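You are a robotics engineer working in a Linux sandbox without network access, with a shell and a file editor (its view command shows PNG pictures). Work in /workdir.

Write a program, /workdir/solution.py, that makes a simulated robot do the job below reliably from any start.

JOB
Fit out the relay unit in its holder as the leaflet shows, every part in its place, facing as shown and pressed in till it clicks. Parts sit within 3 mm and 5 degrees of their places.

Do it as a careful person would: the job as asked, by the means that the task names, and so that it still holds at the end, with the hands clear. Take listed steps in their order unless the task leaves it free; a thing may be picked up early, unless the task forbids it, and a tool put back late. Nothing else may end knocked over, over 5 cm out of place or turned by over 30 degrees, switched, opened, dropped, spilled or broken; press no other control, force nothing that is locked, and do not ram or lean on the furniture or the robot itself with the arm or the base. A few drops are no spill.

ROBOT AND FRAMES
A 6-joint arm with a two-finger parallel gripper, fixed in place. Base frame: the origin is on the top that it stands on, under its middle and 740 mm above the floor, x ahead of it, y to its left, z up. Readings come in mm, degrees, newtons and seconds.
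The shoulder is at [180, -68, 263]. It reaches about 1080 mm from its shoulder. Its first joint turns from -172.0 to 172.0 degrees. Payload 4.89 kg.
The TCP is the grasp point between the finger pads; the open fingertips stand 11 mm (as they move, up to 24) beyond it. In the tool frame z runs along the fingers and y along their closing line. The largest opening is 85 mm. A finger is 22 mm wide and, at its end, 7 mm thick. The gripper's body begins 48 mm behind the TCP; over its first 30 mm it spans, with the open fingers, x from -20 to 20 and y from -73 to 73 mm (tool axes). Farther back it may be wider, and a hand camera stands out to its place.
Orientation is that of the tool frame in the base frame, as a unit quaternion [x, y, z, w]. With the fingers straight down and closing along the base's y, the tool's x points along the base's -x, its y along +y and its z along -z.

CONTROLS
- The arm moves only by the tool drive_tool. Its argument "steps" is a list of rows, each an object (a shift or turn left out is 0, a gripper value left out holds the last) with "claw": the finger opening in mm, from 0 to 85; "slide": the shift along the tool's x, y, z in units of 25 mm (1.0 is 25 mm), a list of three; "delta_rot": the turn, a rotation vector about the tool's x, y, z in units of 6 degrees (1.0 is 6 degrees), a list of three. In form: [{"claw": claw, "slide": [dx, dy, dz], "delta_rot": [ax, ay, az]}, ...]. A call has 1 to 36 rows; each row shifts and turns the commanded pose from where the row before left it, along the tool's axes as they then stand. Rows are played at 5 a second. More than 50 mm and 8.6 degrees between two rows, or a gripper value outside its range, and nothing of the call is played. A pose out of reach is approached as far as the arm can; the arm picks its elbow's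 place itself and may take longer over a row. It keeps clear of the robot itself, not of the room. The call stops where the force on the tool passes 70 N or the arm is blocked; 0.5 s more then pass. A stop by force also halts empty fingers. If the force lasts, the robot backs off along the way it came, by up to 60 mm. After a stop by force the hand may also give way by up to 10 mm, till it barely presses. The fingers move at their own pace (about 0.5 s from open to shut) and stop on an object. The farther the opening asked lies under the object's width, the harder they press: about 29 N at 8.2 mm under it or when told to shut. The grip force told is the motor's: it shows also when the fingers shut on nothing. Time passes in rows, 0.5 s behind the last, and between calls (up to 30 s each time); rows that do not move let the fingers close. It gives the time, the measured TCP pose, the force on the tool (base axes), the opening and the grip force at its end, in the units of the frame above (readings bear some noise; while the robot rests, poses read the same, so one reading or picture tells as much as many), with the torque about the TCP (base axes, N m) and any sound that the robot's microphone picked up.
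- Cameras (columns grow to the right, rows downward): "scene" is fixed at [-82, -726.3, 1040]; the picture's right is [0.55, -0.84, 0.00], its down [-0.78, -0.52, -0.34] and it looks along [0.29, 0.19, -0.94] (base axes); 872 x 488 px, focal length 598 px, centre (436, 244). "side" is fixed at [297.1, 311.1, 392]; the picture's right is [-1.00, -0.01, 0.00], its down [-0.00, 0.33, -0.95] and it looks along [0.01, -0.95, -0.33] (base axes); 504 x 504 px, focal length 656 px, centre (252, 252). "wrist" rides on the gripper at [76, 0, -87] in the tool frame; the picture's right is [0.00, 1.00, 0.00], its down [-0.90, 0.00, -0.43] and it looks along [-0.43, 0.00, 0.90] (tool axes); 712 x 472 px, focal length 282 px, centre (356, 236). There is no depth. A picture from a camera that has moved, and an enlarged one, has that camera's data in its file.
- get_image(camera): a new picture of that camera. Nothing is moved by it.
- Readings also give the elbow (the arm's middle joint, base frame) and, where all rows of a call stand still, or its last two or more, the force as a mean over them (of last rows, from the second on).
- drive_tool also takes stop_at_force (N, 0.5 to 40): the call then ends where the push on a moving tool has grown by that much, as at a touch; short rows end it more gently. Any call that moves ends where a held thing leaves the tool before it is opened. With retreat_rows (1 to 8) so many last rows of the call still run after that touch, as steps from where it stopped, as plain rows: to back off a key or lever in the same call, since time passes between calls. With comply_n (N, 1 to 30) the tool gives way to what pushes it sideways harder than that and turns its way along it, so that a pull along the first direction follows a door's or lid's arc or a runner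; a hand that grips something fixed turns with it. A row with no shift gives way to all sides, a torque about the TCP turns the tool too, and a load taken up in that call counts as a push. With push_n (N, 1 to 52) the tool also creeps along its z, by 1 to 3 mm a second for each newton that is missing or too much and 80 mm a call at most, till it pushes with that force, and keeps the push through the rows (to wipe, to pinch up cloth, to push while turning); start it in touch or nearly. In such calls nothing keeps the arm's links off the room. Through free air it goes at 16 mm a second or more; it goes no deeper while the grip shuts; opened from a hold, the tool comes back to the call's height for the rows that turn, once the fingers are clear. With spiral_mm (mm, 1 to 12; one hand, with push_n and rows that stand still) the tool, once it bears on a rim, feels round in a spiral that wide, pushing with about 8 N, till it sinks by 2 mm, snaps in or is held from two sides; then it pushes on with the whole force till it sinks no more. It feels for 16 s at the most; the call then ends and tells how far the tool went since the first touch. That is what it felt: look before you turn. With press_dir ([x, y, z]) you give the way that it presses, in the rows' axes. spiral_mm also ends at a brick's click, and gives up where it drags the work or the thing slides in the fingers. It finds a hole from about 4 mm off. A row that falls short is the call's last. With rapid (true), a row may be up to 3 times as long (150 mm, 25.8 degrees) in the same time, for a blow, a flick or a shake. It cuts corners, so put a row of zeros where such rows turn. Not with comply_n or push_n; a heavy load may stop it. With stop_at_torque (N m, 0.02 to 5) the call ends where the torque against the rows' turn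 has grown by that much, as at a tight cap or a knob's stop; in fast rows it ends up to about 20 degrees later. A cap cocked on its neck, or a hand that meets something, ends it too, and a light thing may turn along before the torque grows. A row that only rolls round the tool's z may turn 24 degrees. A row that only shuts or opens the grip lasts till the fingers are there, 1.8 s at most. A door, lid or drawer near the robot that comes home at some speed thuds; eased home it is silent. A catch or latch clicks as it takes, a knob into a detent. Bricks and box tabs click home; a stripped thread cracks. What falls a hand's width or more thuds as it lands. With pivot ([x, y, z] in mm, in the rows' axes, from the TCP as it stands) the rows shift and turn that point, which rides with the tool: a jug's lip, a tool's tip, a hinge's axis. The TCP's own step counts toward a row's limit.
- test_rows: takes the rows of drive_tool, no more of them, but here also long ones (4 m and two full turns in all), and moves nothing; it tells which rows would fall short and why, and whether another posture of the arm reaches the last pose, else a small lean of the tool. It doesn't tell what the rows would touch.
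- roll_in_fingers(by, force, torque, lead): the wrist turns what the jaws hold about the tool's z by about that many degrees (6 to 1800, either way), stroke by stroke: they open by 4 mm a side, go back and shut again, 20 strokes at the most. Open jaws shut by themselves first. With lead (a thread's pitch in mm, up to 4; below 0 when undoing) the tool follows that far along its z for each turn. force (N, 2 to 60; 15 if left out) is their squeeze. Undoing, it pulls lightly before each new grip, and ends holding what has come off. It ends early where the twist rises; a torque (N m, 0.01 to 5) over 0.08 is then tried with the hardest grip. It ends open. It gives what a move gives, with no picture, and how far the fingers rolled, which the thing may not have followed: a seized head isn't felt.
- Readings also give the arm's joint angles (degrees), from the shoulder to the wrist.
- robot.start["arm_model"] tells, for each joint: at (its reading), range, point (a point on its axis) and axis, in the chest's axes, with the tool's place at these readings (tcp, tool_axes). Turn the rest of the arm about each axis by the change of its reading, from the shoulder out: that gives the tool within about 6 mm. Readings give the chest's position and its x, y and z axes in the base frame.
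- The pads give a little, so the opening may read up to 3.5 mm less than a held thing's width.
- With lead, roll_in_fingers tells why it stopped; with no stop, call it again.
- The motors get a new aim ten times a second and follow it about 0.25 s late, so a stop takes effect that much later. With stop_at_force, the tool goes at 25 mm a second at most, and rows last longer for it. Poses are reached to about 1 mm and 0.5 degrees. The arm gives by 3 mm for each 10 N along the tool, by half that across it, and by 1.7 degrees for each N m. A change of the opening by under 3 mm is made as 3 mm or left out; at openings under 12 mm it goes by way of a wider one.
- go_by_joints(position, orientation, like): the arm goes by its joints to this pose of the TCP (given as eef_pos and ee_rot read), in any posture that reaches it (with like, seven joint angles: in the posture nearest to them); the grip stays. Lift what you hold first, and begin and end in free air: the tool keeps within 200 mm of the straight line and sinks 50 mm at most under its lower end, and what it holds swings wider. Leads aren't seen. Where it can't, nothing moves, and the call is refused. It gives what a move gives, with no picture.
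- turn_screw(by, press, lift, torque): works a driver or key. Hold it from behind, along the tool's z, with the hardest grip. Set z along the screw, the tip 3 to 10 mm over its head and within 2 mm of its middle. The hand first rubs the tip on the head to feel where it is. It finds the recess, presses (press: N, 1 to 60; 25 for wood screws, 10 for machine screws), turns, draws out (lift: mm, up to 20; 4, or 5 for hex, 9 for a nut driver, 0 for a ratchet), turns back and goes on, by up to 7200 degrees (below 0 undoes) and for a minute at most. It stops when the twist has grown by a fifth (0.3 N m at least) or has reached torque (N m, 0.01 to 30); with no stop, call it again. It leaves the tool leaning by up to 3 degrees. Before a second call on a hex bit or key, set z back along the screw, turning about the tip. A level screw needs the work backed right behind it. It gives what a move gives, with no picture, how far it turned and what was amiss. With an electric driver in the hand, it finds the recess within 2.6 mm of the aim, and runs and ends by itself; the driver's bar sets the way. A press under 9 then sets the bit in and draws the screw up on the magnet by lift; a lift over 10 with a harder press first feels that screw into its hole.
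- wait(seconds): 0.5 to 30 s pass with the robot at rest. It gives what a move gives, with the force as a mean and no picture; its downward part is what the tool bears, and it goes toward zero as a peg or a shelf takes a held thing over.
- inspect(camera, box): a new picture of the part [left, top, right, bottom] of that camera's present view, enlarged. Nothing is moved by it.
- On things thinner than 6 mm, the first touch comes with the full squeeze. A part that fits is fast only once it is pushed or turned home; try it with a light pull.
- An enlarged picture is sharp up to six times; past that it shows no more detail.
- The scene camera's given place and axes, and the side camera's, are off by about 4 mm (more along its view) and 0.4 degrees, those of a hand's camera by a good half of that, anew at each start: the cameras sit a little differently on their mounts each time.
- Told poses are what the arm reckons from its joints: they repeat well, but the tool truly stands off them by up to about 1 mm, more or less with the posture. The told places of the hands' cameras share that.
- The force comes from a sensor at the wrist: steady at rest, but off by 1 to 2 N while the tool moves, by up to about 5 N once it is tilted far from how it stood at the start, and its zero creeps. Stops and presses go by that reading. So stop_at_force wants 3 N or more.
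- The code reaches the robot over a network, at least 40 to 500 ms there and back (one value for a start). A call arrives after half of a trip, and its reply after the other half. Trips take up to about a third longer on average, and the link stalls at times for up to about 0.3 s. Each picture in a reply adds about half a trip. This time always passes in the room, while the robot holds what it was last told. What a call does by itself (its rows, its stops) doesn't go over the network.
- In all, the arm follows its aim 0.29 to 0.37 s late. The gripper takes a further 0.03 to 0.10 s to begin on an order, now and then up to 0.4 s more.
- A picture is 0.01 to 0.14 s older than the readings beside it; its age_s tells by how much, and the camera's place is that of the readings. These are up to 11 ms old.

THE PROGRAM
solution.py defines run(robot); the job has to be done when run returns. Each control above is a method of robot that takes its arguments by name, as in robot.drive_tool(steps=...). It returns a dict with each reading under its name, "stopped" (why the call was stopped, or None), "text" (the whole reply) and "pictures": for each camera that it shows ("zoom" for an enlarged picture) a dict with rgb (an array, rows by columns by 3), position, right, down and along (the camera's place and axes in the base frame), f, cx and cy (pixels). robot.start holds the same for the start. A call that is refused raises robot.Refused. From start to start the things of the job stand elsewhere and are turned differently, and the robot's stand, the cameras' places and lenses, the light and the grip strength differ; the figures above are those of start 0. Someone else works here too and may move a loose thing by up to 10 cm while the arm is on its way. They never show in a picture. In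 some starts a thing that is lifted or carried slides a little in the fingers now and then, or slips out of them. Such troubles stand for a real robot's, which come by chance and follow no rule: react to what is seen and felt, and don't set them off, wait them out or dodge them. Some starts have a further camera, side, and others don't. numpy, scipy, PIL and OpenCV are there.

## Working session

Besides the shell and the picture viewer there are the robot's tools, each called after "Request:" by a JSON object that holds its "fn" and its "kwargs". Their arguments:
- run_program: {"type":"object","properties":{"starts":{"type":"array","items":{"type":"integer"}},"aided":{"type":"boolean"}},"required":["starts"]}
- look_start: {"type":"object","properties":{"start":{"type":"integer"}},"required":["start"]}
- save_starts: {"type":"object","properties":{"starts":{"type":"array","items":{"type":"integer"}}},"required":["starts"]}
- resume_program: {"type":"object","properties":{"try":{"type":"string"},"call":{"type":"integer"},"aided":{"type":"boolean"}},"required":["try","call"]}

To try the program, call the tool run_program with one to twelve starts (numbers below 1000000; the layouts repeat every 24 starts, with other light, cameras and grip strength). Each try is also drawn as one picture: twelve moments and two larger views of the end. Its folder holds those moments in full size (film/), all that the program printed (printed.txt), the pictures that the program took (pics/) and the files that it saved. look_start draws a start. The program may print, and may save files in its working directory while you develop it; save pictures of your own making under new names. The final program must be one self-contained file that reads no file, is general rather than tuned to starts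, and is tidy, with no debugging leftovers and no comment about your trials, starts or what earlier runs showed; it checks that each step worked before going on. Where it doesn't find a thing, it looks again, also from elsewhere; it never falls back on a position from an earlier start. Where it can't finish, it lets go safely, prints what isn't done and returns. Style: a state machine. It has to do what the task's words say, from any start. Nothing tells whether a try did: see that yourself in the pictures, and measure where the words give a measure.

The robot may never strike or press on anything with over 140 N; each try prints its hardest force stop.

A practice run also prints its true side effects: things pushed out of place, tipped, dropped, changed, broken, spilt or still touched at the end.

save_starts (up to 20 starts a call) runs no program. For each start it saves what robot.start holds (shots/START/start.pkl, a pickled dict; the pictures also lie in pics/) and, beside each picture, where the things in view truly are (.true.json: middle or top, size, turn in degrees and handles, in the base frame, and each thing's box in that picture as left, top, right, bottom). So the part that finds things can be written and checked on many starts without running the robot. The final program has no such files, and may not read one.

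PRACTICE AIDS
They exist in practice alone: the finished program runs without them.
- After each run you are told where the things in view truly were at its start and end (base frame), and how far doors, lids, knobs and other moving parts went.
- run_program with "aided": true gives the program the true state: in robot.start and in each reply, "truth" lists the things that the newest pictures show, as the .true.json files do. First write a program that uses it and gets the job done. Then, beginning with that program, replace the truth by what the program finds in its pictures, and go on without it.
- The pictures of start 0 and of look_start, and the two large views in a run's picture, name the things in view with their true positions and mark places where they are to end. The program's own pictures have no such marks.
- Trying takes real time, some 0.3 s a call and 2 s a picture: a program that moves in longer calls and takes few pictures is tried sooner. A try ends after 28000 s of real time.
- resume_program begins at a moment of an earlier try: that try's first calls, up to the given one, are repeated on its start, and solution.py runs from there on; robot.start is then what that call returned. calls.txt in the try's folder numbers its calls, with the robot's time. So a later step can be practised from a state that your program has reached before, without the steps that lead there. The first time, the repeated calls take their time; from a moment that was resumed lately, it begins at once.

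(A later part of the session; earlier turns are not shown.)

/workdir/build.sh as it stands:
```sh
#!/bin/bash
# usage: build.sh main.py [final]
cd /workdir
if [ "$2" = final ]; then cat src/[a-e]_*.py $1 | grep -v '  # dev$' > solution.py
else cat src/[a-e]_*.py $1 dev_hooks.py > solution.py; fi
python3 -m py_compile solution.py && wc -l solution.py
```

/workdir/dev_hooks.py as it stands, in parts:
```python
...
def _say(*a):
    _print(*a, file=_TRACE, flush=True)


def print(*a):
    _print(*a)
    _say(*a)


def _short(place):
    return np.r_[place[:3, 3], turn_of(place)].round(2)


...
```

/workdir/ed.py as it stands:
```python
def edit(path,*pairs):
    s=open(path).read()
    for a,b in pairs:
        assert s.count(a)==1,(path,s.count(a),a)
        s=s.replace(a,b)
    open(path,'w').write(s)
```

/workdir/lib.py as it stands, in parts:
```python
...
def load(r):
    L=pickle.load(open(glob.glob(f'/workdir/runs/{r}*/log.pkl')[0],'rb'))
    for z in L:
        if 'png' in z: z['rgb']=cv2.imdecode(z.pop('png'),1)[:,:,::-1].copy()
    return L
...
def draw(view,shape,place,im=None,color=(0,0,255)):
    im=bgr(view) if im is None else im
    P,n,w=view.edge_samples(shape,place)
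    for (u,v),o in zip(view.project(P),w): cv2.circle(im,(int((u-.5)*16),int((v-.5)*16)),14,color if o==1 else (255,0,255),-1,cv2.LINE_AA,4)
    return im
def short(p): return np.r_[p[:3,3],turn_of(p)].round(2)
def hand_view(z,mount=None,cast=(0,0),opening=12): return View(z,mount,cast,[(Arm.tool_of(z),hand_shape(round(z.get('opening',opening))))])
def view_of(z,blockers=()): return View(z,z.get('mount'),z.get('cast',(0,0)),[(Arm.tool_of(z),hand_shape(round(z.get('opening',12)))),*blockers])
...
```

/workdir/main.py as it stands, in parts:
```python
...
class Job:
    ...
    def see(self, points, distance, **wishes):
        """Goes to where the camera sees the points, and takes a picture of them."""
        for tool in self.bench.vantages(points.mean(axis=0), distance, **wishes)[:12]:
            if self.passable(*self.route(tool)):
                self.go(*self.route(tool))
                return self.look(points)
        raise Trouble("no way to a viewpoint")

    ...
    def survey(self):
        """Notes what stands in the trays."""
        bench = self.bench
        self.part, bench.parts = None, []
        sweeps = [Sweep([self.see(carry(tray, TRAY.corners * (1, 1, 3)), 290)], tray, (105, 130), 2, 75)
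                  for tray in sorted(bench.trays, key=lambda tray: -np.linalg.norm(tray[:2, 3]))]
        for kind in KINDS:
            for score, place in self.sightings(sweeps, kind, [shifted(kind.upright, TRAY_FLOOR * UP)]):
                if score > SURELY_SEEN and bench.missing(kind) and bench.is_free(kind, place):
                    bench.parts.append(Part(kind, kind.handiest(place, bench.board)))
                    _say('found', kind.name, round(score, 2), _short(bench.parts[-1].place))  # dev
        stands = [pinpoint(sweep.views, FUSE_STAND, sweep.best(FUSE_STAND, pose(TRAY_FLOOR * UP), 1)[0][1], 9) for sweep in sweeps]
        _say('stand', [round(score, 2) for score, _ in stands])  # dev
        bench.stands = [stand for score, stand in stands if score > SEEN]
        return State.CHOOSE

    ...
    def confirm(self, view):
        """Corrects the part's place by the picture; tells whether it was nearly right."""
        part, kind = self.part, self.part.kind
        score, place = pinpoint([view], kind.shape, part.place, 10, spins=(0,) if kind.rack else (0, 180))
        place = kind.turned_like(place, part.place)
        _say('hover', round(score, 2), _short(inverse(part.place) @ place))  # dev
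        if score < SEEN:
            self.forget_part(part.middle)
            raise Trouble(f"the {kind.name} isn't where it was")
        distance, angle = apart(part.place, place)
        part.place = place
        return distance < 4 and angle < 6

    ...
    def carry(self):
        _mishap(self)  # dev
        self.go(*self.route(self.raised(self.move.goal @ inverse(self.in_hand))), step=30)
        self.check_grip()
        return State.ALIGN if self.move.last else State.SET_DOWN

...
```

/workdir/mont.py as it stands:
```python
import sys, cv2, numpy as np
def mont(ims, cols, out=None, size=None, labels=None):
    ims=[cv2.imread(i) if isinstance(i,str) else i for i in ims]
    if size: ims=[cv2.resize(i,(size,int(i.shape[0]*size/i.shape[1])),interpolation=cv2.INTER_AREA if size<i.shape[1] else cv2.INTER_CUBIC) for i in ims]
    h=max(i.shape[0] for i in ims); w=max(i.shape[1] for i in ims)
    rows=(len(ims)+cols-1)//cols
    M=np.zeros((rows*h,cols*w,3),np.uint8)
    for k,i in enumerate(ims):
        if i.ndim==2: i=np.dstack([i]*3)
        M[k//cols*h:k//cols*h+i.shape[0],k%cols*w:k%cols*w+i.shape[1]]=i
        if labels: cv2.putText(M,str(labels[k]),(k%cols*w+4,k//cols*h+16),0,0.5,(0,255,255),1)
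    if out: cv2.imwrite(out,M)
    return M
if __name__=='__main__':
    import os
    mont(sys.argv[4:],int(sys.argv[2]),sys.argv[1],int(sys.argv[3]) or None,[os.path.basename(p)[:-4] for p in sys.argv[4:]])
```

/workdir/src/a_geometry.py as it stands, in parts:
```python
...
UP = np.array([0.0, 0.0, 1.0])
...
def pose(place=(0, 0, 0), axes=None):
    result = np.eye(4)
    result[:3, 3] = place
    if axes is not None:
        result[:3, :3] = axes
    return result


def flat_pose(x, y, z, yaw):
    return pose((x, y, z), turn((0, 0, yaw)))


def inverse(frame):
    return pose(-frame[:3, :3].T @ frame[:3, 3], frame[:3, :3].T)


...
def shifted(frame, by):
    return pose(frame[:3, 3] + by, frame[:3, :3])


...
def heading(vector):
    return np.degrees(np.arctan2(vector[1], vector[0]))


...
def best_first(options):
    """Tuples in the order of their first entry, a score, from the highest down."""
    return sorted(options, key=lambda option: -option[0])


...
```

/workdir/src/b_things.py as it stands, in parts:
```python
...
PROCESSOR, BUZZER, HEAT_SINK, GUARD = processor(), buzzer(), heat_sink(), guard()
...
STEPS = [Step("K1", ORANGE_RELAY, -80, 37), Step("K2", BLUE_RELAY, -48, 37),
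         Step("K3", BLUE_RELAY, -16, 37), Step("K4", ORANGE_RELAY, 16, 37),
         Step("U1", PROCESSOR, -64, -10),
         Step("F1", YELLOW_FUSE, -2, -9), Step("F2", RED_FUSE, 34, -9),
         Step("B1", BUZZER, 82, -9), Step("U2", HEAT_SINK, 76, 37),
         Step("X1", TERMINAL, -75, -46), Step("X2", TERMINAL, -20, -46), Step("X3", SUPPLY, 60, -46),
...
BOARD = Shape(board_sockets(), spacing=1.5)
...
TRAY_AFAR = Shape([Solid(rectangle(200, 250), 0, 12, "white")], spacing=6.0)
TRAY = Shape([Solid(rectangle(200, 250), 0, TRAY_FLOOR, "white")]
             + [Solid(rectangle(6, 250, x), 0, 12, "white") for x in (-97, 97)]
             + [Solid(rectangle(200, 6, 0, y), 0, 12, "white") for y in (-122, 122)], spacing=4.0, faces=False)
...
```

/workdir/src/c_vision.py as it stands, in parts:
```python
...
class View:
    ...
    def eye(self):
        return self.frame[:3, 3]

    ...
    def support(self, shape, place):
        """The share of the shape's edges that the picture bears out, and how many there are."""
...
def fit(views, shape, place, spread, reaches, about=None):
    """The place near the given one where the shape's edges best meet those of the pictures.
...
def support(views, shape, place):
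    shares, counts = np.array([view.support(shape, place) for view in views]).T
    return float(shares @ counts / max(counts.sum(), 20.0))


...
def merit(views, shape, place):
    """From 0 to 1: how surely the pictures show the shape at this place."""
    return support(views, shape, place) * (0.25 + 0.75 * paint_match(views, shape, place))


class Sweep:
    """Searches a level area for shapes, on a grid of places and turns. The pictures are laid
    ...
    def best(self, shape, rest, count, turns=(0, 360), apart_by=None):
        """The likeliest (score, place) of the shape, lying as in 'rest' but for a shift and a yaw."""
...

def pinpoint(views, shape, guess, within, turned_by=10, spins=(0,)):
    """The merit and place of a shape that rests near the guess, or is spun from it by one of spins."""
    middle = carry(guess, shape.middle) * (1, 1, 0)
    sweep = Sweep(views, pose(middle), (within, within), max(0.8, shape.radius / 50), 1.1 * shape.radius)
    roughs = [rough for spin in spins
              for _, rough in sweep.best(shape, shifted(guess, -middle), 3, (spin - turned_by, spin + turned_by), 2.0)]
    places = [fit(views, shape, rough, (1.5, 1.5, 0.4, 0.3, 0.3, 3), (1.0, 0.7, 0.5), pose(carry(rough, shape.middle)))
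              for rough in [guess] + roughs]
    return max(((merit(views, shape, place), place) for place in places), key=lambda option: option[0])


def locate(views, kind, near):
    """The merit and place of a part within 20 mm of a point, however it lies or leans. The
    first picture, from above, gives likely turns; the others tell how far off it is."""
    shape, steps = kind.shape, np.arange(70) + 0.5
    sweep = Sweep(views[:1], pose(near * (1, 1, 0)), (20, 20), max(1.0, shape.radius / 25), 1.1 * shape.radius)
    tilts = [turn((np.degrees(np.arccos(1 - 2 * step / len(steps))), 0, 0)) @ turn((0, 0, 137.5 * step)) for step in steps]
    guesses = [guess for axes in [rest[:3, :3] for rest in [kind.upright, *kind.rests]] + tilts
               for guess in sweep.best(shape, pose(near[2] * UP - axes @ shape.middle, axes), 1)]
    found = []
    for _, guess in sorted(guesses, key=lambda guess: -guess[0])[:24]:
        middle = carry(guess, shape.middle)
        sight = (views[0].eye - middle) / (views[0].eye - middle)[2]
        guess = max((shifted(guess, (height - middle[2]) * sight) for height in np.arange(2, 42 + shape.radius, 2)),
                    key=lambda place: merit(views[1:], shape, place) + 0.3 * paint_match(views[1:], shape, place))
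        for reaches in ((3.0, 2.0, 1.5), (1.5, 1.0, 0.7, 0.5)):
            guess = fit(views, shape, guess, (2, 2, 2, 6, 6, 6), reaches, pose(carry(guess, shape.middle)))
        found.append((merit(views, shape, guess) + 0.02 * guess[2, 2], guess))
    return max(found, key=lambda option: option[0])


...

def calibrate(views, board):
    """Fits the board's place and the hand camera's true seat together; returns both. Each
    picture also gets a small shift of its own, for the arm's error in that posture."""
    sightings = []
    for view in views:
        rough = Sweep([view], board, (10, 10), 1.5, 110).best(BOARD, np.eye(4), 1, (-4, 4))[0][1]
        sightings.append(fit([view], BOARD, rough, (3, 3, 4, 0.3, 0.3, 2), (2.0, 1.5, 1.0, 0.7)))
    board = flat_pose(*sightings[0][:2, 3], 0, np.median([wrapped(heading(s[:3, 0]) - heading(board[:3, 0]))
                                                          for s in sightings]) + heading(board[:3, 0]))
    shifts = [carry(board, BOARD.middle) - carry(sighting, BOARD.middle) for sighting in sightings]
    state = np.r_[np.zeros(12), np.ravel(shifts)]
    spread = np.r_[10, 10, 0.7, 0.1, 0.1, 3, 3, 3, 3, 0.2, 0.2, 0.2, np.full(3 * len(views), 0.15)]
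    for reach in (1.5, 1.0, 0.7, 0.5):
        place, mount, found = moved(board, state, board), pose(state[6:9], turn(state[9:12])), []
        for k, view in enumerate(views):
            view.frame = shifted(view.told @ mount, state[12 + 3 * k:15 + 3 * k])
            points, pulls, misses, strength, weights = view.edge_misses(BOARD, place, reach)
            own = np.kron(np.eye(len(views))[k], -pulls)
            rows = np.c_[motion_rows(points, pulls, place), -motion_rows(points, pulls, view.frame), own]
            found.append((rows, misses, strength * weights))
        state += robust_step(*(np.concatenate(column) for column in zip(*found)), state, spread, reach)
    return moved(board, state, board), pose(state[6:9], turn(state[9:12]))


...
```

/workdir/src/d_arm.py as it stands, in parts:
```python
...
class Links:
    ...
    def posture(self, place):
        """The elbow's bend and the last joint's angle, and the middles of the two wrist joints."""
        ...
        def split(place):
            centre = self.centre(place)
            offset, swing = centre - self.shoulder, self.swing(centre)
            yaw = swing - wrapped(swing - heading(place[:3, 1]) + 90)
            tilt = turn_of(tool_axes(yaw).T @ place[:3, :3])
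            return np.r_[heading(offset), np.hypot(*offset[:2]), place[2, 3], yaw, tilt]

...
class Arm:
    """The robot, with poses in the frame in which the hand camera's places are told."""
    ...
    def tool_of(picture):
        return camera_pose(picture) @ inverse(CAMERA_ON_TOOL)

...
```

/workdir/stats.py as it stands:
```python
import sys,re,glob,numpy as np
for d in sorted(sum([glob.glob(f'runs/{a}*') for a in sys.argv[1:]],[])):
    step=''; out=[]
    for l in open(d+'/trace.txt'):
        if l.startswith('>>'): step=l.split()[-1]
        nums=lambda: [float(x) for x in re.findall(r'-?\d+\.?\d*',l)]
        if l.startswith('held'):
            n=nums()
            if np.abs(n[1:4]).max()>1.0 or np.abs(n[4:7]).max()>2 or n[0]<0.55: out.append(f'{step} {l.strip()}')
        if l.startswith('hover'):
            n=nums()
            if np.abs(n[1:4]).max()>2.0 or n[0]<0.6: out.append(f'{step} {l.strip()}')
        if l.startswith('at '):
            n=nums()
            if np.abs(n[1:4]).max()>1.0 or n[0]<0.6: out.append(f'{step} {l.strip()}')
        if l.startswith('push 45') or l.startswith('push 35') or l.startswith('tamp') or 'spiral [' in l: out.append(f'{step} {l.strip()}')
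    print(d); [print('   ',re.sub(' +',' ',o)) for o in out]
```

View /workdir/v/a.png

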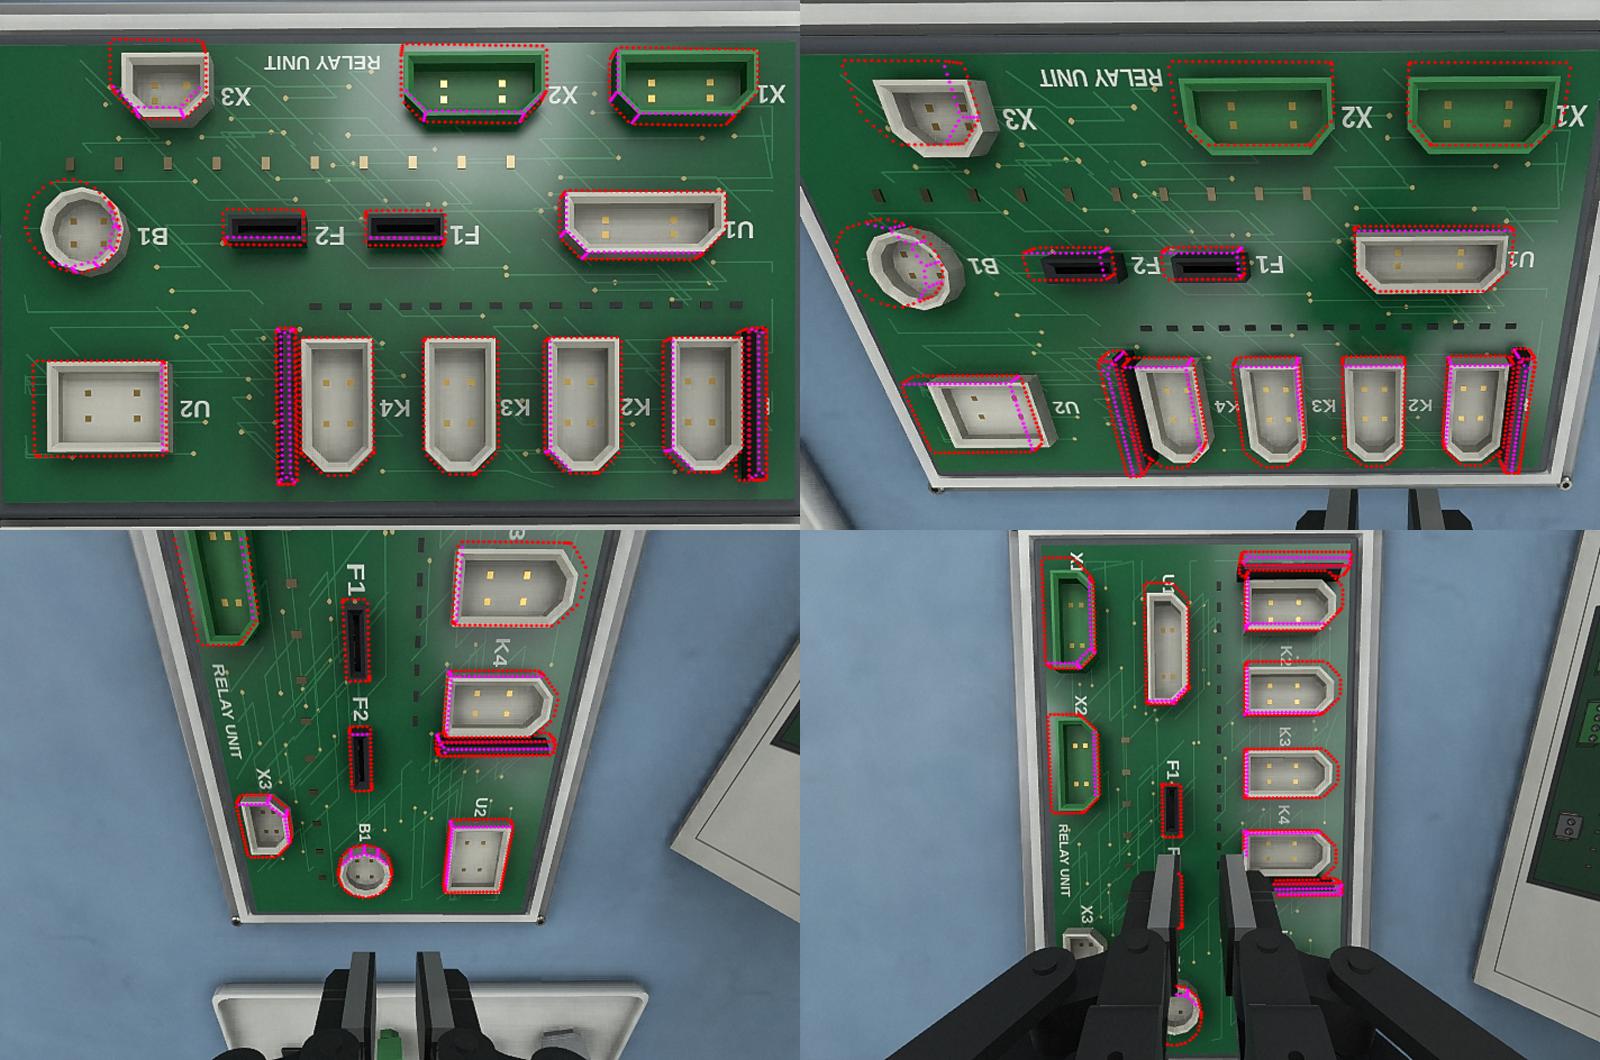

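```bash
cd /workdir && python3 - <<'E'
from ed import edit
edit('src/c_vision.py',
('''def calibrate(views, board):
    """Fits the board's place and the hand camera's true seat together; returns both. Each
    picture also gets a small shift of its own, for the arm's error in that posture."""
    sightings = []
    for view in views:
        rough = Sweep([view], board, (10, 10), 1.5, 110).best(BOARD, np.eye(4), 1, (-4, 4))[0][1]
        sightings.append(fit([view], BOARD, rough, (3, 3, 4, 0.3, 0.3, 2), (2.0, 1.5, 1.0, 0.7)))
''','''def board_in(view, near):
    """Where the board seems to be in a picture whose camera may be off in any direction."""
    sweep = Sweep([view], near, (24, 24), 1.5, 110)
    roughs = [sweep.best(BOARD, pose(height * UP), 1, (-4, 4))[0][1] for height in range(-18, 19, 3)]
    places = [fit([view], BOARD, rough, (3, 3, 4, 0.3, 0.3, 2), (2.0, 1.5, 1.0, 0.7)) for rough in roughs]
    return max(places, key=lambda place: support([view], BOARD, place))


def calibrate(views, board):
    """Fits the board's place and the hand camera's true seat together; returns both. Each
    picture also gets a small shift of its own, for the arm's error in that posture."""
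    sightings = [board_in(view, board) for view in views]
'''))
E
cat > t32.py <<'E'
from lib import *
import sys
for r in sys.argv[1:]:
    L=load(r); t=time.time()
    views=[hand_view(z) for z in L[3:8]]
    b,m=calibrate(views,L[3]['board'])
    print(r,short(b),short(m),round(support(views,BOARD,b),2),round(time.time()-t,1))
E
python3 t32.py 023_start25 023_start24 023_start31; grep -A60 '>> CHOOSE U2' runs/023_start27/trace.txt | head -100 | cut -c1-210
```

```text
023_start25 [ 271.07 -600.5    -0.07    0.03   -0.03  -89.94] [-1.35  1.28 -8.64  0.11  0.09  0.11] 0.81 13.6
023_start24 [ 273.16 -550.53   -0.03   -0.02    0.02  -90.06] [-2.56 -0.42 -2.06 -0.04 -0.25  0.07] 0.83 13.2
023_start31 [ 271.97 -551.24    0.64    0.1    -0.07  -90.1 ] [ 0.9   0.08 -3.53 -0.01 -0.1   0.01] 0.77 13.0
>> CHOOSE U2
plan 8.7 2
    [188] test_rows 9  tNone pNone FNone opNone/None every row is in reach (1.5s)
grasp heat sink [ 310.95 -799.24    4.13    0.65   -0.48  -64.65] pitch 0 0 yaw -65 w 24.0 z [-0.    0.   31.84] last True goal up [-0. -0.  1.]
>> APPROACH U2
    [189] drive_tool 6  t313.2 p[310.6, -800.3, 84.0] F[-0.5, 0.3, 0.3] op33.6/0.1  (1.1s)
    [190] pic 52 wrist f1063 (1.0s)
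hover 0.66 [ 0.03  0.28 -0.62  0.   -0.19  0.35]
>> GRASP U2
    [191] drive_tool 4  t315.7 p[310.6, -800.4, 60.7] F[-0.2, -0.2, 0.5] op33.6/0.1  (1.5s)
    [192] drive_tool 5 {'stop_at_force': 8} t317.8 p[309.9, -800.6, 35.7] F[-0.4, 0.3, 0.7] op33.6/0.0  (1.4s)
    [193] pic 53 wrist f1161 (0.9s)
at 0.62 [-0.07  0.05 -0.14 -0.08  0.02  0.13] tool off [ 0.01 -0.68 -0.47  0.03 -0.3   0.11]
    [194] drive_tool 3  t319.9 p[309.9, -800.6, 35.7] F[0.2, 0.4, 0.0] op23.9/34.7  (1.7s)
>> CARRY U2
    [195] drive_tool 10  t322.8 p[310.2, -625.5, 92.8] F[0.0, -0.2, 0.2] op23.9/34.9  (3.0s)
>> ALIGN U2
    [196] pic 54 wrist f797 (1.1s)
held 0.79 [-0.2  0.4  4.5] [-0.4 -3.  -0.2]
board 0.98 [ 0.42 -0.1   0.05 -0.    0.   -0.04]
    [197] drive_tool 5  t326.1 p[308.4, -627.7, 71.1] F[-0.2, 0.2, -0.4] op23.9/35.3  (2.4s)
    [198] pic 55 wrist f888 (1.2s)
held 0.78 [-0.4  0.4  4.7] [-0.3 -3.  -0.2]
board 0.98 [ 0.11 -0.17 -0.03 -0.   -0.   -0.02]
    [199] drive_tool 2  t328.9 p[309.0, -627.9, 68.5] F[0.2, 0.0, 0.8] op23.9/34.7  (2.5s)
    [200] drive_tool 2  t330.2 p[309.2, -626.8, 67.4] F[0.1, 0.0, 0.7] op23.9/34.4  (1.3s)
>> PRESS U2
    [201] drive_tool 11 {'stop_at_force': 4} t333.3 p[309.1, -627.4, 56.6] F[-0.2, 0.8, 0.0] op23.9/35.0  (3.1s)
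touch [ 0.14  0.54 -0.9   0.14 -0.21  0.14]
    [202] drive_tool 5 {'push_n': 15.7, 'press_dir': [-0.04, 0.0, 1.0]} t335.2 p[309.0, -628.0, 56.2] F[-1.4, 5.5, 16.0] op23.9/34.7  (3.5s)
push 15 [ 0.53  0.54 -1.29  0.31  0.12  0.14]
    [203] drive_tool 5 {'push_n': 25.7, 'press_dir': [-0.05, 0.0, 1.0]} t337.0 p[309.1, -628.2, 55.9] F[0.5, 6.0, 26.6] op23.9/34.3  (3.2s)
push 25 [ 0.83  0.64 -1.59  0.31 -0.04  0.3 ]
>> RELEASE U2
    [204] drive_tool 5 {'push_n': 2.7, 'press_dir': [-0.05, 0.0, 1.0]} t338.9 p[308.5, -627.7, 56.0] F[1.0, 1.1, 5.0] op23.9/34.6  (3.0s)
    [205] drive_tool 3  t341.0 p[308.6, -627.7, 56.0] F[0.1, 0.2, 0.2] op29.7/0.0  (2.1s)
    [206] drive_tool 2  t342.3 p[308.6, -627.1, 87.9] F[-0.2, 0.6, 0.2] op29.9/0.0  (0.8s)
    [207] pic 56 wrist f1373 (1.0s)
seated 0.67 [ 0.   -0.21 -0.68  0.22  2.47  1.04]
>> TAMP U2
    [208] drive_tool 13  t346.2 p[309.3, -627.4, 88.7] F[0.7, -0.6, -0.4] op0.0/28.7  (1.8s)
    [209] drive_tool 8 {'stop_at_force': 4} t348.5 p[309.0, -626.5, 73.2] F[-0.6, -0.2, 1.2] op0.0/28.0 stopped in row 8: the force on the tool changed by as much as was asked; the commanded pos (2.2s)
    [210] drive_tool 5 {'push_n': 14.6, 'press_dir': [-0.0, -0.0, 1.0]} t350.4 p[309.1, -626.5, 73.1] F[-1.0, 3.7, 14.0] op0.0/28.9  (2.7s)
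tamp 15 2.184690476882139
    [211] drive_tool 5 {'push_n': 24.6, 'press_dir': [-0.0, -0.0, 1.0]} t352.2 p[309.2, -626.8, 73.0] F[-1.6, 6.7, 23.9] op0.0/28.2  (2.2s)
tamp 25 2.0846904768821446
    [212] drive_tool 5 {'push_n': 34.6, 'press_dir': [-0.0, -0.0, 1.0]} t354.1 p[309.2, -627.0, 72.8] F[-2.6, 10.8, 34.4] op0.0/28.4  (2.9s)
tamp 35 1.8846904768821418
    [213] drive_tool 5 {'push_n': 44.6, 'press_dir': [-0.0, -0.0, 1.0]} t356.1 p[309.7, -627.1, 72.8] F[-3.5, 10.9, 43.3] op0.0/28.1  (2.6s)
tamp 45 1.8846904768821418
    [214] drive_tool 2  t357.5 p[309.7, -627.0, 73.2] F[-0.9, -0.1, 6.8] op0.0/28.1  (2.3s)
    [215] drive_tool 2  t358.8 p[309.4, -626.7, 86.3] F[-0.1, -0.5, 0.0] op0.0/27.8  (1.7s)
Trouble in TAMP: the heat sink doesn't click in
>> RECOVER U2
>> CHOOSE U2
>> SEARCH U2
    [216] test_rows 4  tNone pNone FNone opNone/None every row is in reach (0.3s)
    [217] drive_tool 4  t360.8 p[377.5, -626.9, 185.9] F[-0.6, 0.9, -0.7] op0.0/27.9  (1.3s)
    [218] pic 57 wrist f455 (1.1s)
search [(0.83, array([ 310., -626.,   40.])), (0.83, array([ 310., -626.,   40.])), (0.81, array([ 311., -624.,   42.])), (0.79, array([ 311., -626.,   42.])), (0.79, array([ 311., -626.,   42.])), (0.78, array
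    [219] test_rows 3  tNone pNone FNone opNone/None every row is in reach (3.5s)
    [220] drive_tool 3  t371.0 p[372.4, -627.7, 129.5] F[-0.1, 1.0, 0.1] op0.0/28.1  (1.2s)
    [221] pic 58 wrist f985 (1.4s)
    [222] test_rows 5  tNone pNone FNone opNone/None every row is in reach (0.3s)
    [223] drive_tool 10  t374.4 p[314.2, -635.2, 148.5] F[0.4, -0.1, 0.0] op0.0/28.0  (2.2s)
    [224] pic 59 wrist f779 (1.2s)
    [225] test_rows 7  tNone pNone FNone opNone/None every row is in reach (0.4s)
    [226] drive_tool 17  t379.4 p[314.4, -619.6, 148.4] F[-0.6, 0.9, -0.2] op0.0/27.8  (2.4s)
    [227] pic 60 wrist f774 (1.3s)
close 0.72 [ 309.87 -622.55   23.15    6.12   -6.49   91.17] [ 0.14 -0.01  0.99] 21.292469263207508
>> CHOOSE U2
plan 9.1 2
    [228] test_rows 11  tNone pNone FNone opNone/None every row is in reach (17.9s)
grasp heat sink [ 309.87 -622.55   23.15    6.45    6.09  -88.51] pitch 8 0 yaw -89 w 24.0 z [-0.    0.   31.84] last True goal up [-0. -0.  1.]
>> APPROACH U2
    [229] drive_tool 20  t414.8 p[310.0, -628.4, 85.8] F[-0.7, 0.8, -0.1] op32.9/0.1  (3.4s)
    [230] pic 61 wrist f1086 (1.0s)
hover 0.86 [ 0.07  0.14  0.05 -0.03 -0.14 -0.08]
>> GRASP U2
    [231] drive_tool 4  t417.4 p[308.6, -628.1, 79.5] F[-0.2, 0.9, -0.2] op32.9/0.0  (1.1s)
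    [232] drive_tool 5 {'stop_at_force': 8} t419.6 p[309.7, -627.5, 54.6] F[-0.7, 1.1, -0.1] op32.9/0.1  (1.1s)
    [233] pic 62 wrist f1211 (1.2s)
at 0.84 [-0.3   0.06 -0.22 -0.03  0.06 -0.02] tool off [ 0.27  0.44  0.34  0.27 -0.19  0.11]
    [234] drive_tool 3  t421.6 p[309.6, -627.5, 54.6] F[-1.2, 0.2, 0.5] op23.9/34.8  (3.0s)
>> CARRY U2
    [235] drive_tool 5  t423.5 p[310.1, -626.9, 91.8] F[-0.2, 0.4, -0.5] op23.9/35.0  (2.6s)
>> ALIGN U2
    [236] pic 63 wrist f782 (1.1s)
held 0.91 [-0.   0.4 -0.1] [-0.3  0.4  0. ]
board 0.98 [-0.32 -0.07  0.02 -0.01 -0.   -0.  ]
    [237] drive_tool 5  t427.0 p[310.1, -625.6, 66.4] F[0.1, 0.7, -0.5] op23.9/34.3  (2.9s)
    [238] pic 64 wrist f855 (1.1s)
held 0.9 [ 0.   0.4 -0.1] [-0.3  0.4  0.1]
board 0.97 [ 0.02  0.37 -0.14 -0.   -0.    0.04]
    [239] drive_tool 2  t429.6 p[310.1, -625.8, 62.4] F[0.5, 0.7, 0.5] op23.9/34.8  (2.1s)
>> PRESS U2
    [240] drive_tool 11 {'stop_at_force': 4} t432.5 p[310.1, -626.1, 52.9] F[-0.2, 0.4, 1.9] op23.9/34.8 stopped in row 11: the force on the tool changed by as much as was asked; the commanded po (3.9s)
touch [ 0.1  -0.01  1.1  -0.1   0.3   0.17]
    [241] drive_tool 5 {'push_n': 15.5, 'press_dir': [0.01, 0.01, 1.0]} t434.4 p[310.3, -626.3, 52.5] F[-0.6, 4.9, 15.3] op23.9/34.9  (3.7s)
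push 15 [ 0.3   0.19  0.7  -0.1   0.3   0.09]
```

```bash
cd /workdir && cat > t33.py <<'E'
from lib import *
L=load('023_start27'); ims=[]
z=L[52]; v=view_of(z); shape=HEAT_SINK.shape; guess=z['place']
middle = carry(guess, shape.middle) * (1, 1, 0)
sweep = Sweep([v], pose(middle), (10,10), 0.8, 1.1 * shape.radius)
for sc,rough in sweep.best(shape, shifted(guess, -middle), 8, (-10,10), 2.0):
    p=fit([v], shape, rough, (1.5, 1.5, 0.4, 0.3, 0.3, 3), (1.0, 0.7, 0.5), pose(carry(rough, shape.middle)))
    print(round(sc,3),short(inverse(guess)@rough),short(inverse(guess)@p),round(merit([v],shape,p),2))
for dx in (-4,0,4):
    p=fit([v], shape, guess@pose((dx,0,0)), (1.5, 1.5, 0.4, 0.3, 0.3, 3), (1.0, 0.7, 0.5), pose(carry(guess, shape.middle)))
    print(dx,short(inverse(guess)@p),round(merit([v],shape,p),2),support([v],shape,p)); ims.append(draw(v,shape,p))
ims.append(draw(view_of(L[54]),shape,Arm.tool_of(L[54])@L[55]['in_hand']))
mont(ims,2,'v/a.png',712)
E
python3 t33.py; grep 'found heat' runs/023_start*/trace.txt; for s in 24 26 28 29 30 31; do grep -A8 '^grasp heat' runs/023_start$s/trace.txt | grep '^hover\|^at' ; done
```

```text
0.794 [-0.4   1.07 -0.01  0.    0.06  4.78] [ 0.02  0.28 -0.61 -0.   -0.19  0.35] 0.66
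0.782 [-2.17  1.03 -0.01  0.    0.02  1.83] [-1.69  0.63 -0.23 -0.11  0.1   0.1 ] 0.58
0.78 [ 3.91  0.8  -0.01  0.    0.02  1.83] [ 4.67  0.22 -1.1  -0.04 -0.8   0.33] 0.67
0.776 [-3.56 -0.08  0.   -0.   -0.05 -4.09] [-3.9  -0.64  0.11 -0.09 -0.04 -4.02] 0.55
0.773 [ 0.37 -1.07  0.01  0.    0.02  1.83] [-0.31  0.01 -0.15 -0.06  0.01  0.4 ] 0.6
0.769 [-5.76  0.95 -0.01  0.    0.06  4.78] [-5.33  0.55 -0.73 -0.1  -0.22  0.31] 0.7
0.765 [ 1.81  0.04 -0.   -0.01 -0.09 -7.04] [ 2.14  0.1  -0.08  0.02 -0.17 -5.55] 0.36
0.753 [-1.42 -1.1   0.02  0.    0.06  4.78] [-1.18 -0.59 -0.07  0.03  0.07  5.58] 0.4
-4 [-3.84  0.16 -0.84 -0.15 -0.39  0.24] 0.9 0.9541180992374422
0 [-0.03  0.14 -0.53 -0.02 -0.16  0.4 ] 0.61 0.6537670395020504
4 [ 4.6   0.19 -1.02 -0.06 -0.75  0.34] 0.67 0.7312870003881893
runs/023_start24/trace.txt:found heat sink 0.76 [ 352.22 -769.31    4.2     0.84    0.46  -66.3 ]
runs/023_start26/trace.txt:found heat sink 0.73 [ 379.2  -803.23    4.43   -0.44   -0.04  -72.75]
runs/023_start27/trace.txt:found heat sink 0.74 [ 310.95 -799.24    4.13    0.65   -0.48  -64.65]
runs/023_start28/trace.txt:found heat sink 0.63 [ 271.79 -773.96    4.25    0.67    1.05  -59.9 ]
runs/023_start29/trace.txt:found heat sink 0.77 [ 362.07 -856.38    4.65   -0.03   -0.03 -101.32]
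runs/023_start31/trace.txt:found heat sink 0.71 [ 389.85 -813.54    4.41   -0.39   -0.51  -90.58]
hover 0.92 [ 0.47  0.   -0.27 -0.04 -0.85  0.33]
hover 0.92 [ 0.3  -0.17 -0.34  0.61  0.1  -0.12]
hover 0.88 [-1.25 -0.29  0.01  0.02 -0.98 -2.64]
hover 0.94 [-2.54 -0.86 -0.52 -0.01 -0.38 -0.22]
hover 0.93 [ 0.07 -0.91  0.92 -1.15  0.72 -0.64]
hover 0.88 [-2.71 -0.65  0.07  0.01  0.47  0.38]
```

View /workdir/v/a.png

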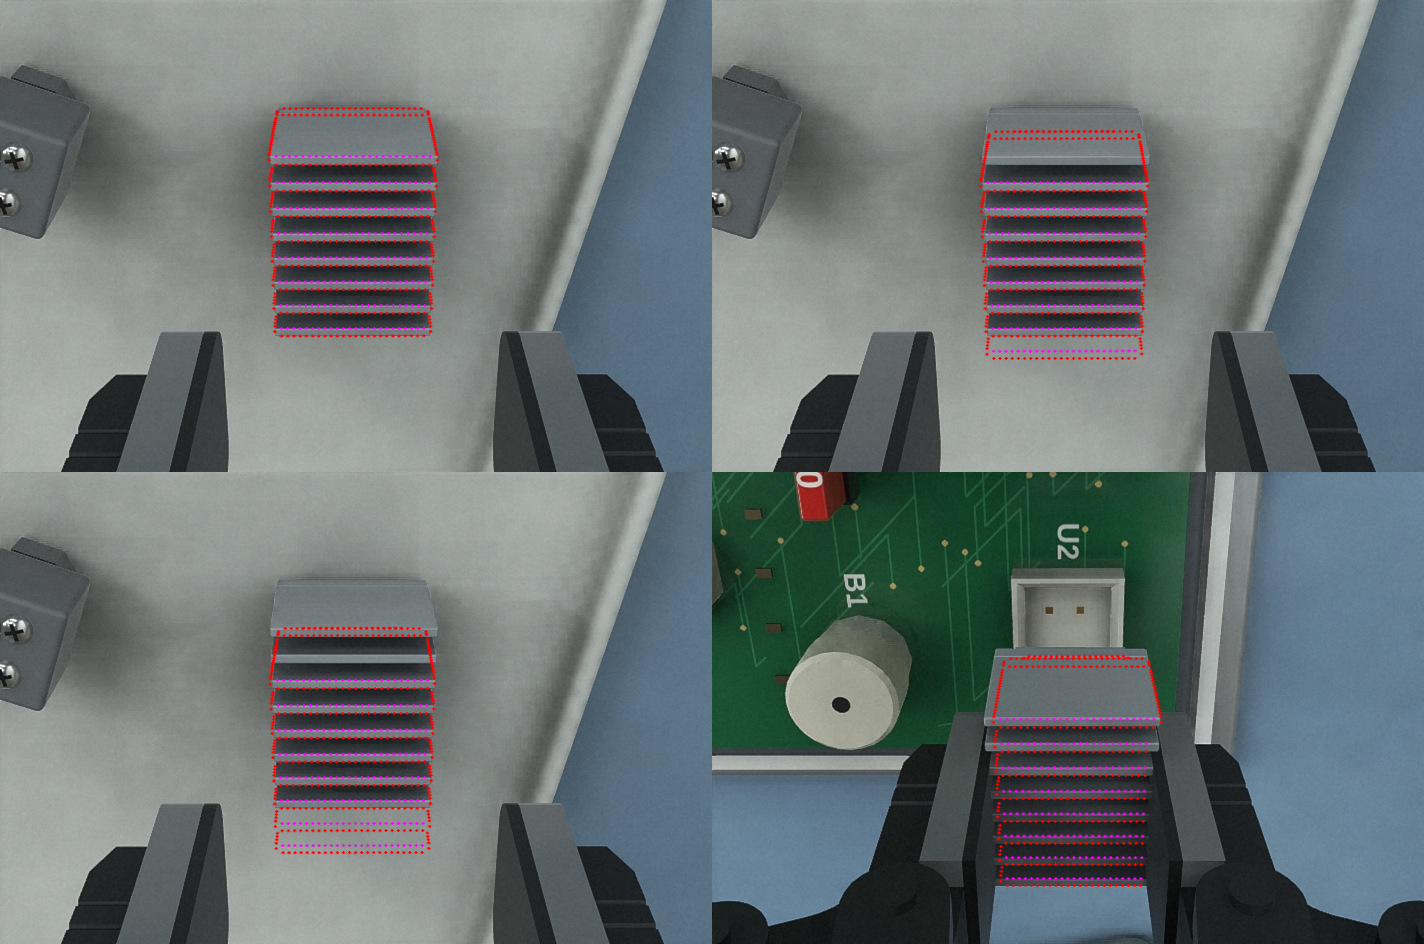

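```bash
cd /workdir && python3 - <<'E'
from ed import edit
edit('src/c_vision.py',
('''def pinpoint(views, shape, guess, within, turned_by=10, spins=(0,)):
''','''def best_fit(views, shape, guesses):
    """The merit and place of the best of the fits that begin at these guesses of a resting shape."""
    places = [fit(views, shape, guess, (1.5, 1.5, 0.4, 0.3, 0.3, 3), (1.0, 0.7, 0.5), pose(carry(guess, shape.middle)))
              for guess in guesses]
    return best_first((merit(views, shape, place), place) for place in places)[0]


def polish(views, shape, place):
    """Fits anew from a little aside while that does better, as fins and holes also match one pitch off."""
    score, steps = merit(views, shape, place), np.kron([[-4], [-2], [2], [4]], np.eye(3)[:2])
    while True:
        better, nearby = best_fit(views, shape, [place @ pose(step) for step in steps])
        if better < score + 0.03:
            return score, place
        score, place = better, nearby


def pinpoint(views, shape, guess, within, turned_by=10, spins=(0,)):
'''),
('''    places = [fit(views, shape, rough, (1.5, 1.5, 0.4, 0.3, 0.3, 3), (1.0, 0.7, 0.5), pose(carry(rough, shape.middle)))
              for rough in [guess] + roughs]
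    return max(((merit(views, shape, place), place) for place in places), key=lambda option: option[0])
''','''    return best_fit(views, shape, [guess] + roughs)
'''),
('''    for _, guess in sorted(guesses, key=lambda guess: -guess[0])[:24]:''','''    for _, guess in best_first(guesses)[:24]:'''),
('''    return max(found, key=lambda option: option[0])
''','''    return polish(views, shape, best_first(found)[0][1])
'''))
edit('main.py',
('''        score, place = pinpoint([view], kind.shape, part.place, 10, spins=(0,) if kind.rack else (0, 180))
''','''        _, place = pinpoint([view], kind.shape, part.place, 10, spins=(0,) if kind.rack else (0, 180))
        score, place = polish([view], kind.shape, place)
'''))
E
cat > t33.py <<'E'
from lib import *
import sys
K={s.name:s.kind for s in STEPS}
for r in sys.argv[1:]:
    L=load(r); T=open(f'runs/{r}/trace.txt').read().split('\n')
    for a,b in zip(T,T[1:]):
        if b.startswith('hover'):
            i=int(a.split('pic ')[1].split()[0]); z=L[i]; v=view_of(z); k=K[z['step']]
            s0,p0=pinpoint([v],k.shape,z['place'],10,spins=(0,)); t=time.time()
            s1,p1=polish([v],k.shape,p0)
            if s1>s0: print(r,i,z['step'],round(s0,2),round(s1,2),short(inverse(p0)@p1),round(time.time()-t,2))
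E
python3 t33.py 023_start27 023_start24 023_start28 022_start3 022_start4
cat > t34.py <<'E'
from lib import *
import sys
for r in sys.argv[1:]:
    L=load(r); s=int(r.split('start')[1])%24
    tr={}
    for f in glob.glob(f'shots/{s}/pics/*.true.json')+glob.glob(f'shots/{s}/*.true.json'):
        j=json.load(open(f)); j=j if isinstance(j,list) else j.get('things',j)
        for t in j:
            if 'tray' in t['name']: tr[t['name']]=t
    z=L[8]; trays=z['bench']['trays']; print(r,short(z['mount'])[:3],short(z['board'])[:2],[(n[:5],t.get('middle'),t.get('turn')) for n,t in tr.items()])
    for z,tray in zip(L[8:10],sorted(trays,key=lambda tray: -np.linalg.norm(tray[:2, 3]))):
        v=view_of(z); t=time.time(); sc,p=pinpoint([v],TRAY_AFAR,tray,15,4)
        print('   ',short(tray),round(sc,2),short(p),round(time.time()-t,1))
E
python3 t34.py 023_start24 023_start27 023_start30 023_start31
```

```text
022_start4 47 U2 0.19 0.81 [ 17.77 -10.45   0.25  -1.65  -0.31  -0.69] 2.3
023_start24 [-2.56 -0.4  -2.06] [ 273.16 -550.53] []
    [ 284.66 -821.68    0.      0.      0.    -77.04] 0.87 [ 278.21 -831.37   -1.66   -0.07    0.17  -78.09] 0.1
    [ 279.15 -269.67    0.     -0.     -0.   -109.23] 0.9 [ 278.54 -270.61   -1.69   -0.05    0.13 -109.65] 0.1
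023_start27 [-0.86  0.2   0.56] [ 272.67 -548.62] [('relay', None, None)]
    [ 242.26 -854.72    0.      0.      0.    -77.11] 0.87 [ 236.57 -858.77   -2.09    0.06   -0.02  -76.63] 0.1
    [ 285.52 -254.81    0.      0.      0.    -67.45] 0.79 [ 284.4  -253.58   -1.26    0.42   -0.12  -67.97] 0.1
023_start30 [1.4  1.88 2.46] [ 271.95 -551.18] [('relay', None, None)]
    [ 287.53 -851.81    0.     -0.     -0.    -96.36] 0.72 [ 291.29 -846.32    0.7    -0.17   -0.2   -96.73] 0.1
    [ 246.04 -281.77    0.     -0.     -0.    -93.14] 0.84 [ 239.54 -273.25    0.18   -0.09   -0.09  -96.73] 0.1
023_start31 [ 0.9   0.09 -3.53] [ 271.97 -551.24] [('relay', None, None), ('scrap', None, None)]
    [ 296.94 -834.02    0.     -0.     -0.   -102.79] 0.89 [ 296.69 -836.88   -0.96    0.1     0.04 -102.21] 0.1
    [ 267.45 -276.      0.     -0.     -0.    -99.58] 0.65 [ 268.62 -275.27   -0.01    0.05   -0.2   -98.85] 0.1
```

```bash
cd /workdir && python3 - <<'E'
from ed import edit
edit('main.py',
('''        """Notes what stands in the trays."""
        bench = self.bench
        self.part, bench.parts = None, []
        sweeps = [Sweep([self.see(carry(tray, TRAY.corners * (1, 1, 3)), 290)], tray, (105, 130), 2, 75)
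                  for tray in sorted(bench.trays, key=lambda tray: -np.linalg.norm(tray[:2, 3]))]
''','''        """Looks at each tray from nearer, and notes its place and what stands in it."""
        bench, sweeps = self.bench, []
        self.part, bench.parts = None, []
        for tray in sorted(bench.trays, key=lambda tray: -np.linalg.norm(tray[:2, 3])):
            view = self.see(carry(tray, TRAY.corners * (1.05, 1.05, 3)), 290)
            _, tray = pinpoint([view], TRAY_AFAR, tray, 18, 6)
            sweeps.append(Sweep([view], flat_pose(*tray[:2, 3], 0, heading(tray[:3, 0])), (105, 130), 2, 75))
            _say('tray', _short(tray))  # dev
        bench.trays = [sweep.centre for sweep in sweeps]
'''))
E
./build.sh main.py; python3 stats.py 023_start2[4689] 023_start3 | cut -c1-150; grep -A40 '>> ALIGN X3' runs/023_start27/trace.txt | head -30 | cut -c1-200
```

```text
1920 solution.py
runs/023_start24
    K3 tamp 15 -0.2594382302126803
    B1 push 35 [-0.25 -0.1 -1.51 0.22 0.16 0.19]
    X2 held 0.93 [ 0.1 -0.4 -0.3] [ 0.4 2.1 -0.2]
runs/023_start26
    K4 tamp 15 -0.6309379240903752
    X3 held 0.93 [-0. 0.1 0.4] [-0.6 -2.3 -0.4]
runs/023_start28
    F2 held 0.94 [ 0.5 -0.4 -0.5] [ 0.1 3.6 -0.2]
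    F2 held 0.95 [ 0.4 0.1 -0.4] [-0. 3.6 0.1]
    B1 push 35 [ 0.16 0.74 -8.36 -0. -0.22 -0.22]
    B1 tamp 15 2.0116940078568035
    B1 tamp 25 1.111694007856812
    B1 tamp 35 0.9116940078568092
    rails held 0.8 [ 0. -0.3 2.5] [0. 0.1 0.3]
    rails held 0.89 [ 0.1 -0.3 2.5] [-0.1 -0.1 0.2]
runs/023_start29
    U2 hover 0.94 [-2.54 -0.86 -0.52 -0.01 -0.38 -0.22]
    rails hover 0.77 [ 2.16 -0.06 1.07 -0.47 0.47 -0.16]
runs/023_start30
runs/023_start31
    U2 hover 0.88 [-2.71 -0.65 0.07 0.01 0.47 0.38]
    X3 tamp 15 0.08009401260052584
>> ALIGN X3
    [295] pic 78 wrist f870 (1.1s)
held 0.94 [-0.1  0.1 -0.3] [-0.2 -2.  -0.5]
board 0.88 [-0.06 -0.33  0.19  0.01 -0.    0.09]
    [296] drive_tool 5  t524.1 p[227.3, -610.8, 66.6] F[0.1, 0.0, 0.5] op14.7/34.6  (2.1s)
    [297] pic 79 wrist f961 (1.1s)
held 0.88 [-0.1 -0.  -0.1] [ 0.  -1.4 -0.6]
board 0.92 [-0.03 -0.05 -0.15 -0.   -0.   -0.03]
    [298] drive_tool 2  t526.3 p[227.2, -609.4, 63.6] F[-0.2, 0.6, 0.4] op14.7/34.8  (1.5s)
    [299] drive_tool 2  t527.6 p[226.4, -610.7, 63.5] F[0.5, 1.1, 0.4] op14.7/35.1  (0.9s)
>> PRESS X3
    [300] drive_tool 11 {'stop_at_force': 4} t530.1 p[226.2, -611.5, 58.2] F[0.3, 0.7, 0.4] op14.7/34.9 stopped in row 9: the force on the tool changed by as much as was asked; the commanded pos (2.0s
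touch [ 1.21 -0.47  4.97  0.29 -0.15  0.03]
    [301] drive_tool 5 {'push_n': 15.4, 'press_dir': [-0.02, -0.0, 1.0]} t531.9 p[226.2, -611.4, 58.0] F[0.0, 5.8, 14.7] op14.7/34.7  (3.1s)
push 15 [ 1.15 -0.52  4.77  0.21 -0.23  0.03]
    [302] drive_tool 5 {'push_n': 25.4, 'press_dir': [-0.02, -0.0, 1.0]} t533.8 p[226.2, -611.2, 57.8] F[-0.9, 9.4, 23.9] op14.7/34.8  (2.8s)
push 25 [ 1.05 -0.52  4.57  0.21 -0.39  0.03]
    [303] drive_tool 5 {'push_n': 25.4, 'press_dir': [-0.02, -0.0, 1.0], 'spiral_mm': 4} t536.4 p[226.5, -608.9, 53.5] F[0.1, 1.5, 2.4] op14.7/34.9 the tool went since the first touch: [0.0, 2.2, -4.5
X3 spiral [-0.93 -0.16  0.27  0.29 -0.96  0.52]
>> RELEASE X3
    [304] drive_tool 5 {'push_n': 2.4, 'press_dir': [-0.01, -0.0, 1.0]} t538.3 p[226.5, -608.9, 53.5] F[0.3, 1.0, 0.7] op14.7/34.8  (2.3s)
    [305] drive_tool 3  t540.0 p[226.5, -609.0, 53.0] F[-0.2, 0.2, 0.1] op20.7/0.0  (1.4s)
    [306] drive_tool 2  t541.3 p[226.3, -608.6, 89.2] F[0.1, 0.0, -0.1] op20.7/0.1  (0.8s)
    [307] pic 80 wrist f1703 (1.0s)
seated 0.91 [-0.99 -0.28  0.65  0.14 -0.39  0.17]
>> CHOOSE rails
plan 10.7 2
    [308] test_rows 14  tNone pNone FNone opNone/None every row is in reach (0.6s)
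grasp relay guard [ 350.22 -223.38    3.78    0.07   -0.36  -65.64] pitch 0 0 yaw -66 w 44.8 z [-0.    0.   36.09] last True goal up [-0.  0.  1.]
>> APPROACH rails
```

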